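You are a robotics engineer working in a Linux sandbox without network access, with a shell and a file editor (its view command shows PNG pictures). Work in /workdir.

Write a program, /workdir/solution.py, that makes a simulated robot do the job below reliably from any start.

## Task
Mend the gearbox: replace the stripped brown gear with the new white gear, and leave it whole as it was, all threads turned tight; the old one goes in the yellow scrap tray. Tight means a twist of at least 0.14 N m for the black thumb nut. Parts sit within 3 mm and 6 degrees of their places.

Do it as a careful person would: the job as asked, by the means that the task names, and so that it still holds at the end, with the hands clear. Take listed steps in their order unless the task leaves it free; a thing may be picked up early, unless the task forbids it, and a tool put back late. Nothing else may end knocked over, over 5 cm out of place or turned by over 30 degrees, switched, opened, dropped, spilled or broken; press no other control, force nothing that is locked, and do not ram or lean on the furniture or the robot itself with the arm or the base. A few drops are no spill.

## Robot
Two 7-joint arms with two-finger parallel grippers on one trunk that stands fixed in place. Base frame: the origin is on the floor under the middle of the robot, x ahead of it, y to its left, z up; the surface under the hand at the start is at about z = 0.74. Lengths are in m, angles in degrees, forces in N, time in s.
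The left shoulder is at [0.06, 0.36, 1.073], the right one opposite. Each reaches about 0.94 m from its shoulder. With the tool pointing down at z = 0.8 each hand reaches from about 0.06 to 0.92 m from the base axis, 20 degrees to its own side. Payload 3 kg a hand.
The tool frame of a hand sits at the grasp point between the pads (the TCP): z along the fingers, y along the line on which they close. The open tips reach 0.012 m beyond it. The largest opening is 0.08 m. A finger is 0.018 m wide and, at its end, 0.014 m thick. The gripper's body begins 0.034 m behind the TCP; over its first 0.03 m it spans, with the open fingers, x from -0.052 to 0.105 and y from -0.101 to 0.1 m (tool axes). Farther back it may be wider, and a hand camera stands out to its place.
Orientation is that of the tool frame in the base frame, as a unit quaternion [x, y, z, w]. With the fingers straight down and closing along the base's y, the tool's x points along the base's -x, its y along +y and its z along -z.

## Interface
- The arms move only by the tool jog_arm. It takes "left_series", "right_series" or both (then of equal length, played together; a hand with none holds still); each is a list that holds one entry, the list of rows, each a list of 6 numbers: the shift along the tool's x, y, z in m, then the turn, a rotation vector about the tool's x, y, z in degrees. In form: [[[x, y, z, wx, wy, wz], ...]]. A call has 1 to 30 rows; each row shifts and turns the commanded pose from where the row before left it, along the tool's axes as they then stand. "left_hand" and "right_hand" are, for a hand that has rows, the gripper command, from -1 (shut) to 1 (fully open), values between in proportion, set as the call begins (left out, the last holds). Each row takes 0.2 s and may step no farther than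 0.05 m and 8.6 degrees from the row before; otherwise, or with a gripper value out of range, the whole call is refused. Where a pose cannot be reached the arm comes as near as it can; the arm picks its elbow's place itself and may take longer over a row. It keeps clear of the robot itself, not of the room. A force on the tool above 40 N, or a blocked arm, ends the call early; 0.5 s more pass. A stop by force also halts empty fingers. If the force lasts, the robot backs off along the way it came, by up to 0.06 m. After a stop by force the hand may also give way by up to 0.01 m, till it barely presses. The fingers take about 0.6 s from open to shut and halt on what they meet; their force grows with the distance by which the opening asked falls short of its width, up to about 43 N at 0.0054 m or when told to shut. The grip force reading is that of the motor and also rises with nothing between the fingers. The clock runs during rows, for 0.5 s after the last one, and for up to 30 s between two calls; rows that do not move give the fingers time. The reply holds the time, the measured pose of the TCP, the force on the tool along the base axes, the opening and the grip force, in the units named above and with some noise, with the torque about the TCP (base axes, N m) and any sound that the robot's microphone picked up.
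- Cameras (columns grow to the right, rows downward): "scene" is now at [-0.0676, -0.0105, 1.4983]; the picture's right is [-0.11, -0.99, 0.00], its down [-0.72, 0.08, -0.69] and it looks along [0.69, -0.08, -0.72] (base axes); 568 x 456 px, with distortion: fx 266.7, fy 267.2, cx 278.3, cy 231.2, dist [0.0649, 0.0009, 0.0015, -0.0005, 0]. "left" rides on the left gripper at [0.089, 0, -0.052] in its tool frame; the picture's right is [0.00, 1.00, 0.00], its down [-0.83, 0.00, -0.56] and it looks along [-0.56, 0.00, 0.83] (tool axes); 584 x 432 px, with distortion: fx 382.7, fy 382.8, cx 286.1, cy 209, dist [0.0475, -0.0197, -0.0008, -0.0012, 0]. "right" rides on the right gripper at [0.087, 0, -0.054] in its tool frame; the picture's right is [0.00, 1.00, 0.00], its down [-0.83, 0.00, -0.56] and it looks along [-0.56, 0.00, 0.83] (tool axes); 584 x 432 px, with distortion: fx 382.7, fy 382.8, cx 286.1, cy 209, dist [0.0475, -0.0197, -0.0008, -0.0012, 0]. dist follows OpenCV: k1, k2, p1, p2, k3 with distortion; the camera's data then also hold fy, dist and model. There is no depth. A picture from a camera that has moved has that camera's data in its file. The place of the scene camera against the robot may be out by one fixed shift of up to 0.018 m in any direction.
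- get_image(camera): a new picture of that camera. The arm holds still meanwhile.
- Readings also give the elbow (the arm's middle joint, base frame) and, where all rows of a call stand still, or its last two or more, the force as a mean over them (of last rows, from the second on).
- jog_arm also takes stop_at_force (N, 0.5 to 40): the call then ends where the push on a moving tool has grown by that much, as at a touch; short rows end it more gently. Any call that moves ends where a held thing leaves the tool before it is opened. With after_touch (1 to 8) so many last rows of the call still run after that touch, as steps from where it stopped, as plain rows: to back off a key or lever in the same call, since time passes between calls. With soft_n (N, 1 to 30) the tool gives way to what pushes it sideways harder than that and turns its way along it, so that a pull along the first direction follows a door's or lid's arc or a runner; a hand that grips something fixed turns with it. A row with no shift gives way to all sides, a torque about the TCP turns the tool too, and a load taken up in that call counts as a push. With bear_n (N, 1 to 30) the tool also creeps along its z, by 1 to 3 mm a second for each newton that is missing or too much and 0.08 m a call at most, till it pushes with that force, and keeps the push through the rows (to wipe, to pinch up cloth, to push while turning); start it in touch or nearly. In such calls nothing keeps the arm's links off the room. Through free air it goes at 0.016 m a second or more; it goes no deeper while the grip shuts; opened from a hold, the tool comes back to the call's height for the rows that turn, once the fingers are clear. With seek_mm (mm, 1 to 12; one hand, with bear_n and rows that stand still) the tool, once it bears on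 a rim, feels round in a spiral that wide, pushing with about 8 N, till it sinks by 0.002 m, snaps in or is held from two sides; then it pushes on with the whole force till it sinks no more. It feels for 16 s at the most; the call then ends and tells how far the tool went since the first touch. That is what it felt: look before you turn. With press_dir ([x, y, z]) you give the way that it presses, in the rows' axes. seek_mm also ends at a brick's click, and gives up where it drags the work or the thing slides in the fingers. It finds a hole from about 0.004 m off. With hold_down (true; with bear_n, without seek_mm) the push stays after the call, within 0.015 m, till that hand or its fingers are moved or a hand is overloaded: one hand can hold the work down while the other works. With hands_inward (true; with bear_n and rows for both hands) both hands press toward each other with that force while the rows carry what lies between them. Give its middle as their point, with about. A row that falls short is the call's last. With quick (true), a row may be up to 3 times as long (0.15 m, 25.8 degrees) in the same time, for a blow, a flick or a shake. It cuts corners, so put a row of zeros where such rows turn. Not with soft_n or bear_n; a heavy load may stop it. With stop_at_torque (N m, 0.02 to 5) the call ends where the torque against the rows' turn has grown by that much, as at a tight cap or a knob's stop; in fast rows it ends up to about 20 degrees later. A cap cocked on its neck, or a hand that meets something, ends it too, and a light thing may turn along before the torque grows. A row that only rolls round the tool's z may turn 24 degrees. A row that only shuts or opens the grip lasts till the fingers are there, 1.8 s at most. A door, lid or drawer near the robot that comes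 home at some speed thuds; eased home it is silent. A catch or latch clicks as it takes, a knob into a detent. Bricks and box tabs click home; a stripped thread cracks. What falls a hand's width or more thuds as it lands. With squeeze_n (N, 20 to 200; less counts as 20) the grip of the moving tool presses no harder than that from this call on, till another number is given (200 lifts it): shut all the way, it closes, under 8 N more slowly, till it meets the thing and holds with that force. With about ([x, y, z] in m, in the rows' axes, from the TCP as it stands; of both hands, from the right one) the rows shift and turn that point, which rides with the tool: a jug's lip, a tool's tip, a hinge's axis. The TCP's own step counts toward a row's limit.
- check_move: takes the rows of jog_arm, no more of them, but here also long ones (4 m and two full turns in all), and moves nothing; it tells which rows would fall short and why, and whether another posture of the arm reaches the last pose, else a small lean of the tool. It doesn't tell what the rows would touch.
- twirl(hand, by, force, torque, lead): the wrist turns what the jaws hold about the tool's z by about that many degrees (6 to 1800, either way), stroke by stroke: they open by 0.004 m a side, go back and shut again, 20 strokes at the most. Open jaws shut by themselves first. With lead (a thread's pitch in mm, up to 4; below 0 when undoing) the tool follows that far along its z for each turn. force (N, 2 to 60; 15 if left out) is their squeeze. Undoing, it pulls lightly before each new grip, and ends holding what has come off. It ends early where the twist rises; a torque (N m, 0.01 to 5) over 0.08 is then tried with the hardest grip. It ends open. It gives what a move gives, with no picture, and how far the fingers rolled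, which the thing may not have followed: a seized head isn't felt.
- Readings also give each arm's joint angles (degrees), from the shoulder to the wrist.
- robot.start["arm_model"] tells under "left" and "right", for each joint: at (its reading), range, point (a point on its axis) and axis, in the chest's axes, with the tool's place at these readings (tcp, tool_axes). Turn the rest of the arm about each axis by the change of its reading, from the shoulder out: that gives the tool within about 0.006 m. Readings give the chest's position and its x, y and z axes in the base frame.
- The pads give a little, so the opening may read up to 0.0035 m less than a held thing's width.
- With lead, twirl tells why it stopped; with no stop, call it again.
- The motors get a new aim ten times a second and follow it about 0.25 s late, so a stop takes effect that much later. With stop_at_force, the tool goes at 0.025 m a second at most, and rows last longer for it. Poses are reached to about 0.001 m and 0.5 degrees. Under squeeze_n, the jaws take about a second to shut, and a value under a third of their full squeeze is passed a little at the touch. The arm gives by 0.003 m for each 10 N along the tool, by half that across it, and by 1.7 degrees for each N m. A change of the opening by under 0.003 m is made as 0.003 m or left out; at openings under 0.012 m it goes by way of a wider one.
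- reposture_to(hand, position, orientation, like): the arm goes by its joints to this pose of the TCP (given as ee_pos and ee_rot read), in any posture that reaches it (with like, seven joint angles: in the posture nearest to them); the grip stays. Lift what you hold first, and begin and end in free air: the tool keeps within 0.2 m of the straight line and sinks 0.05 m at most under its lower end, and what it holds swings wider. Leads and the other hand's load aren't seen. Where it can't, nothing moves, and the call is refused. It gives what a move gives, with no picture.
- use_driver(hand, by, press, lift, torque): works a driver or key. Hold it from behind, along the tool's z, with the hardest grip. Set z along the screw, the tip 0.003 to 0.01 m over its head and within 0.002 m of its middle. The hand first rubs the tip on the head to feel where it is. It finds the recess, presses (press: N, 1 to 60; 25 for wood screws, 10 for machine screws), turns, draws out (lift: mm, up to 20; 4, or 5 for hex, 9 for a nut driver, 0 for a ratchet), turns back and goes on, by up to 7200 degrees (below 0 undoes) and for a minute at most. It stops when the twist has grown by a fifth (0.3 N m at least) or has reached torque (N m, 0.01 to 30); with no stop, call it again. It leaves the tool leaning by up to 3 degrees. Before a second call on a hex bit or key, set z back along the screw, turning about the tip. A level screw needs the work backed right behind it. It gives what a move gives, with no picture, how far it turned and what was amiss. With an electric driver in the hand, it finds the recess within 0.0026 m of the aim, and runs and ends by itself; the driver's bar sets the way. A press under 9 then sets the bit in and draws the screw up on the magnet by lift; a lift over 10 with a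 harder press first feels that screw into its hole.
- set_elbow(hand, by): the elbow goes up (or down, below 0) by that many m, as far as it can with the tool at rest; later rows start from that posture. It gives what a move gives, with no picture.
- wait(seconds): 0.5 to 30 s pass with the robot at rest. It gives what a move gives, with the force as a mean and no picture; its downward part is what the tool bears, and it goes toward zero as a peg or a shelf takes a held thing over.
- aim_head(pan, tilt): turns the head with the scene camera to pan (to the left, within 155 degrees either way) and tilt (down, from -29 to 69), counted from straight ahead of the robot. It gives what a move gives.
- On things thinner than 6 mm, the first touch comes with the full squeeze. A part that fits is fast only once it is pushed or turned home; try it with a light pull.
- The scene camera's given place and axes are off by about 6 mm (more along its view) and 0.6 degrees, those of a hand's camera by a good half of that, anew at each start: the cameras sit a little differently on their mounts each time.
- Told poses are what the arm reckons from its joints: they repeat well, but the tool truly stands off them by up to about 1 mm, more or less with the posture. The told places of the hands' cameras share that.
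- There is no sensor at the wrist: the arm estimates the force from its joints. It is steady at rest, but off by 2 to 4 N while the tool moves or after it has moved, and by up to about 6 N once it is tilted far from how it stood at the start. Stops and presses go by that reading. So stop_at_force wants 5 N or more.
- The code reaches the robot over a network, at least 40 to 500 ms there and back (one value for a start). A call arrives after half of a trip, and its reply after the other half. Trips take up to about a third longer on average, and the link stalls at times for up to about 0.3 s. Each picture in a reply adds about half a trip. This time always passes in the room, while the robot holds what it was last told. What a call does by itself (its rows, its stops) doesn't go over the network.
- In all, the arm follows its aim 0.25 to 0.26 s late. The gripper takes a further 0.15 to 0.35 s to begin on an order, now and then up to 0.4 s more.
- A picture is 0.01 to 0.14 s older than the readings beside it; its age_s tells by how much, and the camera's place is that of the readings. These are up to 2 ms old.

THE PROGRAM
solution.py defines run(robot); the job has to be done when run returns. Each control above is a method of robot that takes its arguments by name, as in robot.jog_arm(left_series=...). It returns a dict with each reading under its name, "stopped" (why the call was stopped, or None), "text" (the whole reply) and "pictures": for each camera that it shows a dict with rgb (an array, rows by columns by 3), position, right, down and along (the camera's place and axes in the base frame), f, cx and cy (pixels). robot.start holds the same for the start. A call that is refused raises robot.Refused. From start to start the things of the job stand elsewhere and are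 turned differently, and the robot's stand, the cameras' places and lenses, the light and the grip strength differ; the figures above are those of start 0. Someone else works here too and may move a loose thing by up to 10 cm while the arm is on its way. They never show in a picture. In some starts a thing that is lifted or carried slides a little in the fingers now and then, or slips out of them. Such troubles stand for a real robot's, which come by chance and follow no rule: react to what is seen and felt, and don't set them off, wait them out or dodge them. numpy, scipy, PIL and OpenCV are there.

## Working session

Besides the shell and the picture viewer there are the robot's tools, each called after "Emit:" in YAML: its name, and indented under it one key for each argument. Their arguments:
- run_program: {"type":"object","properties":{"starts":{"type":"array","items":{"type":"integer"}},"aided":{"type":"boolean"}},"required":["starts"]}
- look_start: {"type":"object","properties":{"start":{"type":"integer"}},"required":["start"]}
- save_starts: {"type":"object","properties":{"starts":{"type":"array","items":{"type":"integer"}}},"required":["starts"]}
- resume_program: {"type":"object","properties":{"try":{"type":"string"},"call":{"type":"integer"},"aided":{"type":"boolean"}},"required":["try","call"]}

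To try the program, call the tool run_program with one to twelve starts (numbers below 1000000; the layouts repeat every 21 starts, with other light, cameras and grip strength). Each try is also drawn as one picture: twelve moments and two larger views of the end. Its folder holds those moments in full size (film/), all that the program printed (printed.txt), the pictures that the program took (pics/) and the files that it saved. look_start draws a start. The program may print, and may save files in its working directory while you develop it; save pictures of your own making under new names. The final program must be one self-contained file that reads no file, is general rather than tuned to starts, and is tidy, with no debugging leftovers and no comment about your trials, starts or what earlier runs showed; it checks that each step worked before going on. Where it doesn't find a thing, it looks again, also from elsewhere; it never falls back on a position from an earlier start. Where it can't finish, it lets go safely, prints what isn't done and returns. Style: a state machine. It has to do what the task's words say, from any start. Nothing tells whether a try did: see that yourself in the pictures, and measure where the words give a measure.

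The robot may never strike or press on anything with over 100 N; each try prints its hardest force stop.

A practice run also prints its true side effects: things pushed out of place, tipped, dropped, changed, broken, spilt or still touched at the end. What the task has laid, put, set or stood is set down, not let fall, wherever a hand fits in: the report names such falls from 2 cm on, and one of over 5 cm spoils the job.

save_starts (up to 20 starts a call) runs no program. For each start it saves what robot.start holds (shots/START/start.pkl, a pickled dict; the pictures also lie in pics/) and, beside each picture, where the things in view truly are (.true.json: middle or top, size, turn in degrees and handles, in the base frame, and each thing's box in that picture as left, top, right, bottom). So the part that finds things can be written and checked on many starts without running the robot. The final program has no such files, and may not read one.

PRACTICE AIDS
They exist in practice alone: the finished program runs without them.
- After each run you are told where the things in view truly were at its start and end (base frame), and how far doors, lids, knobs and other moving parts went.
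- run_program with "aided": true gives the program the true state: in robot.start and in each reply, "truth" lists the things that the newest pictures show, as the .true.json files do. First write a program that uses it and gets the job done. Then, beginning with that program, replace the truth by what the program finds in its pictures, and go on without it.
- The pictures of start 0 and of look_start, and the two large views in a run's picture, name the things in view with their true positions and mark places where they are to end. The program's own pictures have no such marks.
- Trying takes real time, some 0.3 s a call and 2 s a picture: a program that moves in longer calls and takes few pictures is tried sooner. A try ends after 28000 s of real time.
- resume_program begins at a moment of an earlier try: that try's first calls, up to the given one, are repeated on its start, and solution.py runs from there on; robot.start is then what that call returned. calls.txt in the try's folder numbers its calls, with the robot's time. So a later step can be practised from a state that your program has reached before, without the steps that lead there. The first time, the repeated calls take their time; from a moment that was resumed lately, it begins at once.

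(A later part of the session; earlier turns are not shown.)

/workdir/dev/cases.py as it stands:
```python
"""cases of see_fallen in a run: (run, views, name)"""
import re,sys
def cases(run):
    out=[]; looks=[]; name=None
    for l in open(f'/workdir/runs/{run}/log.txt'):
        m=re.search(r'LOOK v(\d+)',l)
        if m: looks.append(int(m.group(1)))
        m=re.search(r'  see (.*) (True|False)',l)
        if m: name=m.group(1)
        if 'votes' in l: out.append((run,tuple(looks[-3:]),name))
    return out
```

Emit:
resume_program:
  try: "runs/022_start301"
  call: 35
  aided: true

```text
start 301: the program ran to its end; ended at 1470 s after 527 calls; force stops 0; side effects: none; picture: runs/028_start301/film.png
truly, at the start (base frame, m): new white gear middle [0.643, 0.11, 0.751], turned -12.0 degrees; large green gear middle [0.685, -0.079, 0.766], turned -90.0 degrees; clear gearbox cover middle [0.685, -0.072, 0.788], turned -90.0 degrees; black thumb nut middle [0.685, -0.122, 0.79], turned -90.0 degrees; stripped brown gear middle [0.685, -0.048, 0.765], turned -90.0 degrees; scrap top [0.577, -0.054, 0.744], turned -157.0 degrees; yellow scrap tray middle [0.577, -0.054, 0.751], turned -157.0 degrees; front carton flap middle [0.828, 0.287, 0.825], turned to 25.0 degrees (shut 180.0, open 0.0); green block middle [0.793, 0.146, 0.752], turned -39.0 degrees; white block middle [0.788, 0.094, 0.752], turned -22.0 degrees; cross screwdriver middle [0.795, -0.21, 0.755], turned -82.0 degrees; orange block middle [0.793, 0.042, 0.752], turned -5.0 degrees; red block middle [0.835, 0.15, 0.752], turned -90.0 degrees; yellow block middle [0.84, 0.098, 0.752], turned -73.0 degrees; parts scale tare button middle [0.824, -0.425, 0.759],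 slid to -0.0 (shut 0.0, open 0.002); right carton flap middle [0.902, 0.206, 0.827], turned to 38.0 degrees (shut 180.0, open 0.0)
truly, at the end (base frame, m): new white gear middle [0.643, 0.11, 0.751], turned -12.0 degrees; large green gear middle [0.685, -0.079, 0.766], turned -90.0 degrees; clear gearbox cover middle [0.685, -0.072, 0.788], turned -90.0 degrees; black thumb nut middle [0.591, -0.108, 0.749], turned -111.0 degrees; stripped brown gear middle [0.685, -0.048, 0.765], turned -90.0 degrees; scrap top [0.577, -0.054, 0.744], turned -157.0 degrees; right carton flap middle [0.902, 0.206, 0.827], turned to 38.0 degrees (shut 180.0, open 0.0); red block middle [0.835, 0.15, 0.752], turned -90.0 degrees; green block middle [0.793, 0.146, 0.752], turned -39.0 degrees; yellow block middle [0.84, 0.098, 0.752], turned -73.0 degrees; white block middle [0.788, 0.094, 0.752], turned -22.0 degrees; front carton flap middle [0.828, 0.287, 0.825], turned to 25.0 degrees (shut 180.0, open 0.0); blue block middle [0.835, 0.046, 0.752], turned -56.0 degrees; orange block middle [0.793, 0.042, 0.752], turned -5.0 degrees; small carton middle [0.902, 0.287, 0.775], turned -90.0 degrees; back carton flap middle [0.963, 0.287, 0.838], turned to 68.0 degrees (shut 180.0, open 0.0)
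truly, parts that move: front carton flap turns from 180 (shut) to 0 (open) degrees: 25 at the start, 25 to 25 on the way, 25 at the end; parts scale tare button slides from 0 (shut) to 2 (open) mm: -0 at the start, -0 to -0 on the way, -0 at the end; right carton flap turns from 180 (shut) to 0 (open) degrees: 38 at the start, 38 to 38 on the way, 38 at the end; belt speed dial turns from -120 (shut) to 120 (open) degrees: 0 at the start, 0 to 0 on the way, 0 at the end; belt toggle switch turns from 0 (shut) to 25 (open) degrees: 0 at the start, 0 to 0 on the way, 0 at the end; back carton flap turns from 180 (shut) to 0 (open) degrees: 68 at the start, 68 to 68 on the way, 68 at the end; left carton flap turns from 180 (shut) to 0 (open) degrees: -0 at the start, -0 to -0 on the way, -0 at the end
seed 19924
    the nut does not stay upright
nut box v 1 -> (718.8 112.4 -1.1 h-113.0 t0.0) TRUE(719 112 0 y157 t0) False 297s
nut box v 30 -> (600.4 -149.5 -0.7 h-112.5 t0.0) TRUE(601 -150 0 y157 t0) False 60s
nut box v 39 -> (709.9 60.1 -1.1 h-113.7 t0.0) TRUE(710 59 0 y156 t0) False 59s
nut box v 48 -> (599.4 -148.3 -0.9 h-54.7 t0.0) TRUE(600 -148 0 y115 t0) False 59s
nut box v 57 -> (600.6 -150.4 -0.7 h-75.0 t0.0) TRUE(601 -150 0 y135 t0) False 54s
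nut table v 66 -> (655.8 -156.5 -0.0 h5.3 t0.0) TRUE(659 -155 0 y-179 t180) False 14s
    the nut is nowhere to be seen
nut table v 71 -> (1043.3 97.9 0.0 h7.2 t0.0) TRUE(591 -108 -5 y-111 t34) False 534s
t 1469.0
```

```bash
cd /workdir && grep -E "votes|STOOD|DROP|lower|free_spot|hand=-1|see nut" runs/028_start301/log.txt | cut -c1-170 | awk 'NR<=42'; echo ...;  grep -E "votes|STOOD|DROP|see nut" runs/028_start301/log.txt | cut -c1-150 | awk '/DROP nut table/{f=1} f' | head -24; cd dev; python t32.py "[cases('028_start301')[i] for i in (0,1,2,3,4,5,6)]"
```

```text
   0.0 #0     free_spot (600.0 -150.0 0.0 h20.6 t0.0) 0.3s
 244.8 #3   DROP nut box
 248.1 #6       see nut False ['brown gear', 'green gear', 'cover'] 0.1s
 258.7 #12        votes 0.75 nut (667.3 -92.2 53.5 h46.8 t90.0) tilt 90 TRUE(674 -85 42 y179 t90) 7.2s
 281.1 #16      jog_arm left_series=3 left_hand=-1.0 -> 673.1 -83.3 62.3 w=20.6 f=[-4.3, 5.2, 2.5] j7=-118.9  
 283.1 #17    free_spot (540.0 60.0 3.4 h-150.1 t6.3) 0.3s
 296.2 #20    lower True off [-0.32 -0.23 -0.78]
 299.9 #22    STOOD UP nut 0.6s
 303.7 #24      see nut True ['brown gear', 'green gear', 'cover'] 0.2s
 314.2 #30        votes 0.90 nut (538.0 62.6 13.3 h99.3 t0.0) tilt 180 TRUE(538 62 0 y-33 t180) 4.6s
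 328.2 #33      jog_arm left_series=3 left_hand=-1.0 -> 540.1 64.6 18.0 w=19.9 f=[0.9, 2.8, -0.3] j7=22.5  
 331.8 #34    free_spot (730.0 110.0 11.7 h-67.8 t84.3) 0.5s
 343.6 #36    lower True off [ 0.7   1.31 -0.02]
 347.2 #38    STOOD UP nut 1.0s
 350.5 #40      see nut False ['brown gear', 'green gear', 'cover'] 0.2s
 361.1 #46        votes 0.87 nut (733.0 96.2 10.1 h-77.3 t90.0) tilt 90 TRUE(733 104 -2 y-166 t90) 4.3s
 376.8 #49      jog_arm left_series=3 left_hand=-1.0 -> 730.5 107.1 17.4 w=20.3 f=[-0.6, 2.1, 1.4] j7=-110.0  
 380.6 #50    free_spot (540.0 70.0 3.0 h30.8 t5.9) 0.4s
 391.8 #52    lower True off [ 1.16  0.85 -0.48]
 395.4 #54    STOOD UP nut 0.6s
 399.0 #56      see nut False ['brown gear', 'green gear', 'cover'] 0.1s
 409.5 #62        votes 0.91 nut (542.0 71.2 13.3 h114.0 t0.0) tilt 180 TRUE(542 71 0 y-40 t180) 4.5s
 423.1 #65      jog_arm left_series=3 left_hand=-1.0 -> 543.8 73.0 18.1 w=19.9 f=[1.6, 1.8, -0.2] j7=21.7  
 427.0 #66    free_spot (710.0 110.0 12.1 h-39.8 t84.2) 0.4s
 438.3 #68    lower True off [ 0.8  -0.2  -0.48]
 441.9 #70    STOOD UP nut 0.9s
 445.0 #72      see nut False ['brown gear', 'green gear', 'cover'] 0.1s
 455.4 #78        votes 0.88 nut (711.3 111.8 9.9 h-62.9 t90.0) tilt 90 TRUE(715 105 -3 y-153 t90) 3.9s
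 469.5 #81      jog_arm left_series=3 left_hand=-1.0 -> 717.6 100.9 17.7 w=20.3 f=[-0.9, 0.1, 0.9] j7=-43.0  
 473.3 #82    free_spot (700.0 170.0 4.1 h-40.6 t38.1) 0.4s
 482.3 #84    lower True off [ 0.12 -0.25 -1.44]
 486.0 #86    STOOD UP nut 0.6s
 488.2 #88      see nut False ['brown gear', 'green gear', 'cover'] 0.2s
 498.7 #94        votes 0.89 nut (701.3 171.8 3.8 h-26.4 t47.0) tilt 47 TRUE(707 170 -6 y-135 t47) 4.1s
 511.7 #97      jog_arm left_series=3 left_hand=-1.0 -> 708.3 170.5 15.6 w=19.9 f=[0.0, 1.1, 0.2] j7=-16.1  
 515.6 #98    free_spot (720.0 110.0 1.5 h-92.3 t13.0) 0.4s
 524.6 #100   lower True off [-0.55  0.45 -0.77]
 528.1 #102   STOOD UP nut 0.7s
 531.3 #104     see nut True ['brown gear', 'green gear', 'cover'] 0.0s
 541.7 #110       votes 0.87 nut (718.0 112.2 -1.3 h-106.1 t0.0) tilt 0 TRUE(719 112 0 y157 t0) 4.2s
 541.7 #110     see nut True ['brown gear', 'green gear', 'cover'] 0.0s
 549.4 #112     see nut True ['brown gear', 'green gear', 'cover'] 0.0s
...
 897.5 #256 DROP nut table
 900.6 #259     see nut True ['brown gear', 'green gear', 'cover'] 0.1s
 911.3 #265       votes 0.76 nut None TRUE(659 -155 0 y-179 t180) 5.3s
 919.4 #267     see nut True ['brown gear', 'green gear', 'cover'] 0.0s
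 935.5 #273 DROP nut table
 938.5 #276     see nut False ['brown gear', 'green gear', 'cover'] 0.1s
 949.0 #282       votes 0.46 nut None TRUE(591 -108 -5 y-111 t34) 5.9s
 961.4 #286     see nut False ['brown gear', 'green gear', 'cover'] 0.2s
 971.8 #292       votes 0.50 nut None TRUE(591 -108 -5 y-111 t34) 3.0s
 977.8 #294     see nut False ['brown gear', 'green gear', 'cover'] 0.2s
 988.2 #300       votes 0.50 nut None TRUE(591 -108 -5 y-111 t34) 3.1s
 998.1 #304     see nut False ['brown gear', 'green gear', 'cover'] 0.2s
1008.5 #310       votes 0.51 nut None TRUE(591 -108 -5 y-111 t34) 3.1s
1017.2 #314     see nut False ['brown gear', 'green gear', 'cover'] 0.1s
1027.6 #320       votes 0.49 nut None TRUE(591 -108 -5 y-111 t34) 4.8s
1057.3 #335     see nut False ['brown gear', 'green gear', 'cover'] 0.2s
1067.8 #341       votes 0.56 nut None TRUE(591 -108 -5 y-111 t34) 3.5s
1089.0 #352     see nut False ['brown gear', 'green gear', 'cover'] 0.1s
1099.4 #358       votes 0.65 nut None TRUE(591 -108 -5 y-111 t34) 3.6s
1123.5 #368     see nut False ['brown gear', 'green gear', 'cover'] 0.1s
1134.0 #374       votes 0.49 nut None TRUE(591 -108 -5 y-111 t34) 6.4s
1143.5 #376     see nut False ['brown gear', 'green gear', 'cover'] 0.1s
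1154.1 #382       votes 0.42 nut None TRUE(591 -108 -5 y-111 t34) 6.4s
1174.1 #388     see nut False ['brown gear', 'green gear', 'cover'] 0.1s
028_start301 (2, 3, 4) nut     err [-2.29 -2.4  -0.2 ] tilt 90 90 6.2s
028_start301 (6, 7, 8) nut     err [-0.    0.63 -0.43] tilt 180 180 3.9s
028_start301 (10, 11, 12) nut     err [-0.97  1.04 -1.2 ] tilt 90 90 3.8s
028_start301 (14, 15, 16) nut     err [-0.02  0.22 -0.55] tilt 180 180 3.8s
028_start301 (18, 19, 20) nut     err [-0.56  0.93 -1.27] tilt 90 90 3.4s
028_start301 (22, 23, 24) nut     err [-0.74  0.37 -4.08] tilt 0 47 3.4s
028_start301 (26, 27, 28) nut     err [-0.81  0.13 -1.93] tilt 0 0 3.3s
```

View /workdir/tmp/a.png

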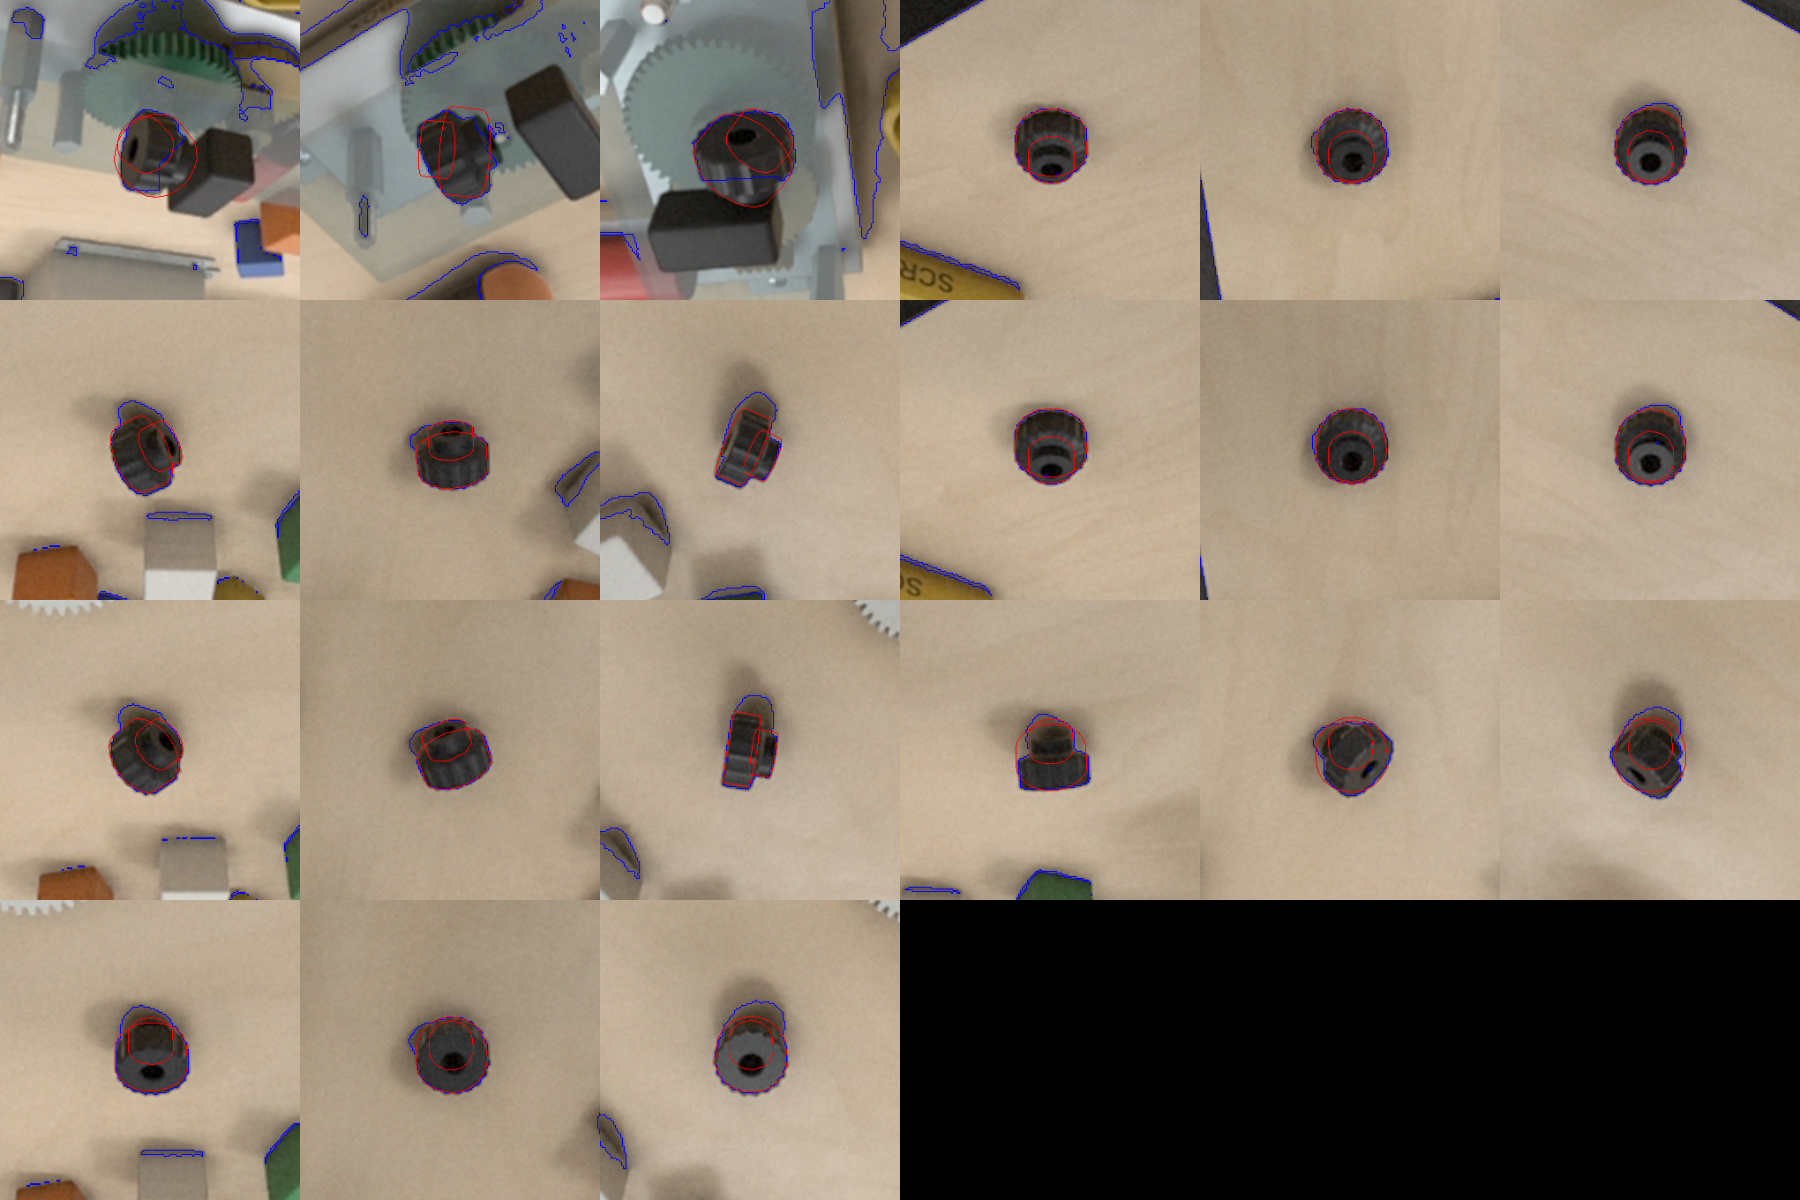

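```bash
cd /workdir && grep -E "votes|LOOK|DROP" runs/028_start301/log.txt | cut -c1-120 | awk '/DROP nut table/{f=1} f' | head -14; grep -E "see nut True|measure nut" runs/028_start301/log.txt | tail -3 | cut -c1-200; cat dev/raw.py; cd dev; python raw.py ../runs/028_start301/v0{67,68,69,72,73,74}.pkl
```

```text
 897.5 #256 DROP nut table
 900.6 #259   LOOK v066 right (622.1 -204.3 110.0 h15.6 t0.0) load None
 903.2 #261   LOOK v067 right (616.8 -170.5 122.4 h18.7 t21.9) load None
 906.8 #263   LOOK v068 right (655.7 -155.9 129.9 h-41.0 t0.2) load None
 911.3 #265   LOOK v069 right (655.7 -156.4 129.9 h78.8 t0.4) load None
 911.3 #265       votes 0.76 nut None TRUE(659 -155 0 y-179 t180) 5.3s
 919.4 #267   LOOK v070 right (654.6 -157.4 82.7 h49.1 t5.8) load None
 935.5 #273 DROP nut table
 938.5 #276   LOOK v071 right (602.4 -159.5 110.0 h20.3 t0.1) load None
 941.0 #278   LOOK v072 right (564.3 -174.1 122.1 h20.1 t22.0) load None
 944.5 #280   LOOK v073 right (602.6 -159.9 129.8 h-39.8 t0.1) load None
 949.0 #282   LOOK v074 right (602.0 -159.8 130.0 h80.0 t0.4) load None
 949.0 #282       votes 0.46 nut None TRUE(591 -108 -5 y-111 t34) 5.9s
 958.5 #284   LOOK v075 right (563.7 -159.9 239.6 h0.1 t0.2) load None
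1469.0 #527       measure nut 40 q=0.55 (993.1 112.1 47.5 h4.8 t0.1) from (992.1 112.0 47.7 h-1.2 t0.0) TRUE(591 -108 -5 y-111 t34)
1469.0 #527       measure nut 72 q=0.40 (982.9 111.0 68.3 h5.2 t0.4) from (983.8 111.4 68.0 h5.7 t0.0) TRUE(591 -108 -5 y-111 t34)
1469.0 #527       measure nut 44 q=0.43 (983.8 112.8 68.0 h14.3 t0.2) from (983.8 111.4 68.0 h5.7 t0.0) TRUE(591 -108 -5 y-111 t34)
exec(open('/workdir/dev/off.py').read())
tiles=[]
for f in sys.argv[1:]:
    v=logged(f); tiles.append(draw(v,[],1.5)); print(f,{k:(np.round(t['centre'],4).tolist(),t['tilt'],t['yaw'],t['foot_top_z']) for k,t in v.truth.items() if 'gear' in k or 'nut' in k})
sheet(tiles,min(2,len(tiles)))
../runs/028_start301/v067.pkl {'new white gear': ([0.643, 0.11, 0.751], 0, -12.0, [0.74, 0.763]), 'large green gear': ([0.685, -0.079, 0.766], 0, -90.0, [0.754, 0.777]), 'clear gearbox cover': ([0.685, -0.072, 0.788], 0, -90.0, [0.778, 0.799]), 'black thumb nut': ([0.659, -0.155, 0.747], 180, -179.0, [0.74, 0.754]), 'stripped brown gear': ([0.685, -0.048, 0.765], 0, -90.0, [0.754, 0.777])}
../runs/028_start301/v068.pkl {'new white gear': ([0.643, 0.11, 0.751], 0, -12.0, [0.74, 0.763]), 'large green gear': ([0.685, -0.079, 0.766], 0, -90.0, [0.754, 0.777]), 'clear gearbox cover': ([0.685, -0.072, 0.788], 0, -90.0, [0.778, 0.799]), 'black thumb nut': ([0.659, -0.155, 0.747], 180, -179.0, [0.74, 0.754]), 'stripped brown gear': ([0.685, -0.048, 0.765], 0, -90.0, [0.754, 0.777])}
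../runs/028_start301/v069.pkl {'new white gear': ([0.643, 0.11, 0.751], 0, -12.0, [0.74, 0.763]), 'large green gear': ([0.685, -0.079, 0.766], 0, -90.0, [0.754, 0.777]), 'clear gearbox cover': ([0.685, -0.072, 0.788], 0, -90.0, [0.778, 0.799]), 'black thumb nut': ([0.659, -0.155, 0.747], 180, -179.0, [0.74, 0.754]), 'stripped brown gear': ([0.685, -0.048, 0.765], 0, -90.0, [0.754, 0.777])}
../runs/028_start301/v072.pkl {'new white gear': ([0.643, 0.11, 0.751], 0, -12.0, [0.74, 0.763]), 'large green gear': ([0.685, -0.079, 0.766], 0, -90.0, [0.754, 0.777]), 'clear gearbox cover': ([0.685, -0.072, 0.788], 0, -90.0, [0.778, 0.799]), 'black thumb nut': ([0.591, -0.108, 0.749], 34, -111.0, [0.735, 0.763]), 'stripped brown gear': ([0.685, -0.048, 0.765], 0, -90.0, [0.754, 0.777])}
../runs/028_start301/v073.pkl {'new white gear': ([0.643, 0.11, 0.751], 0, -12.0, [0.74, 0.763]), 'large green gear': ([0.685, -0.079, 0.766], 0, -90.0, [0.754, 0.777]), 'clear gearbox cover': ([0.685, -0.072, 0.788], 0, -90.0, [0.778, 0.799]), 'black thumb nut': ([0.591, -0.108, 0.749], 34, -111.0, [0.735, 0.763]), 'stripped brown gear': ([0.685, -0.048, 0.765], 0, -90.0, [0.754, 0.777])}
../runs/028_start301/v074.pkl {'new white gear': ([0.643, 0.11, 0.751], 0, -12.0, [0.74, 0.763]), 'large green gear': ([0.685, -0.079, 0.766], 0, -90.0, [0.754, 0.777]), 'clear gearbox cover': ([0.685, -0.072, 0.788], 0, -90.0, [0.778, 0.799]), 'black thumb nut': ([0.591, -0.108, 0.749], 34, -111.0, [0.735, 0.763]), 'stripped brown gear': ([0.685, -0.048, 0.765], 0, -90.0, [0.754, 0.777])}
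```

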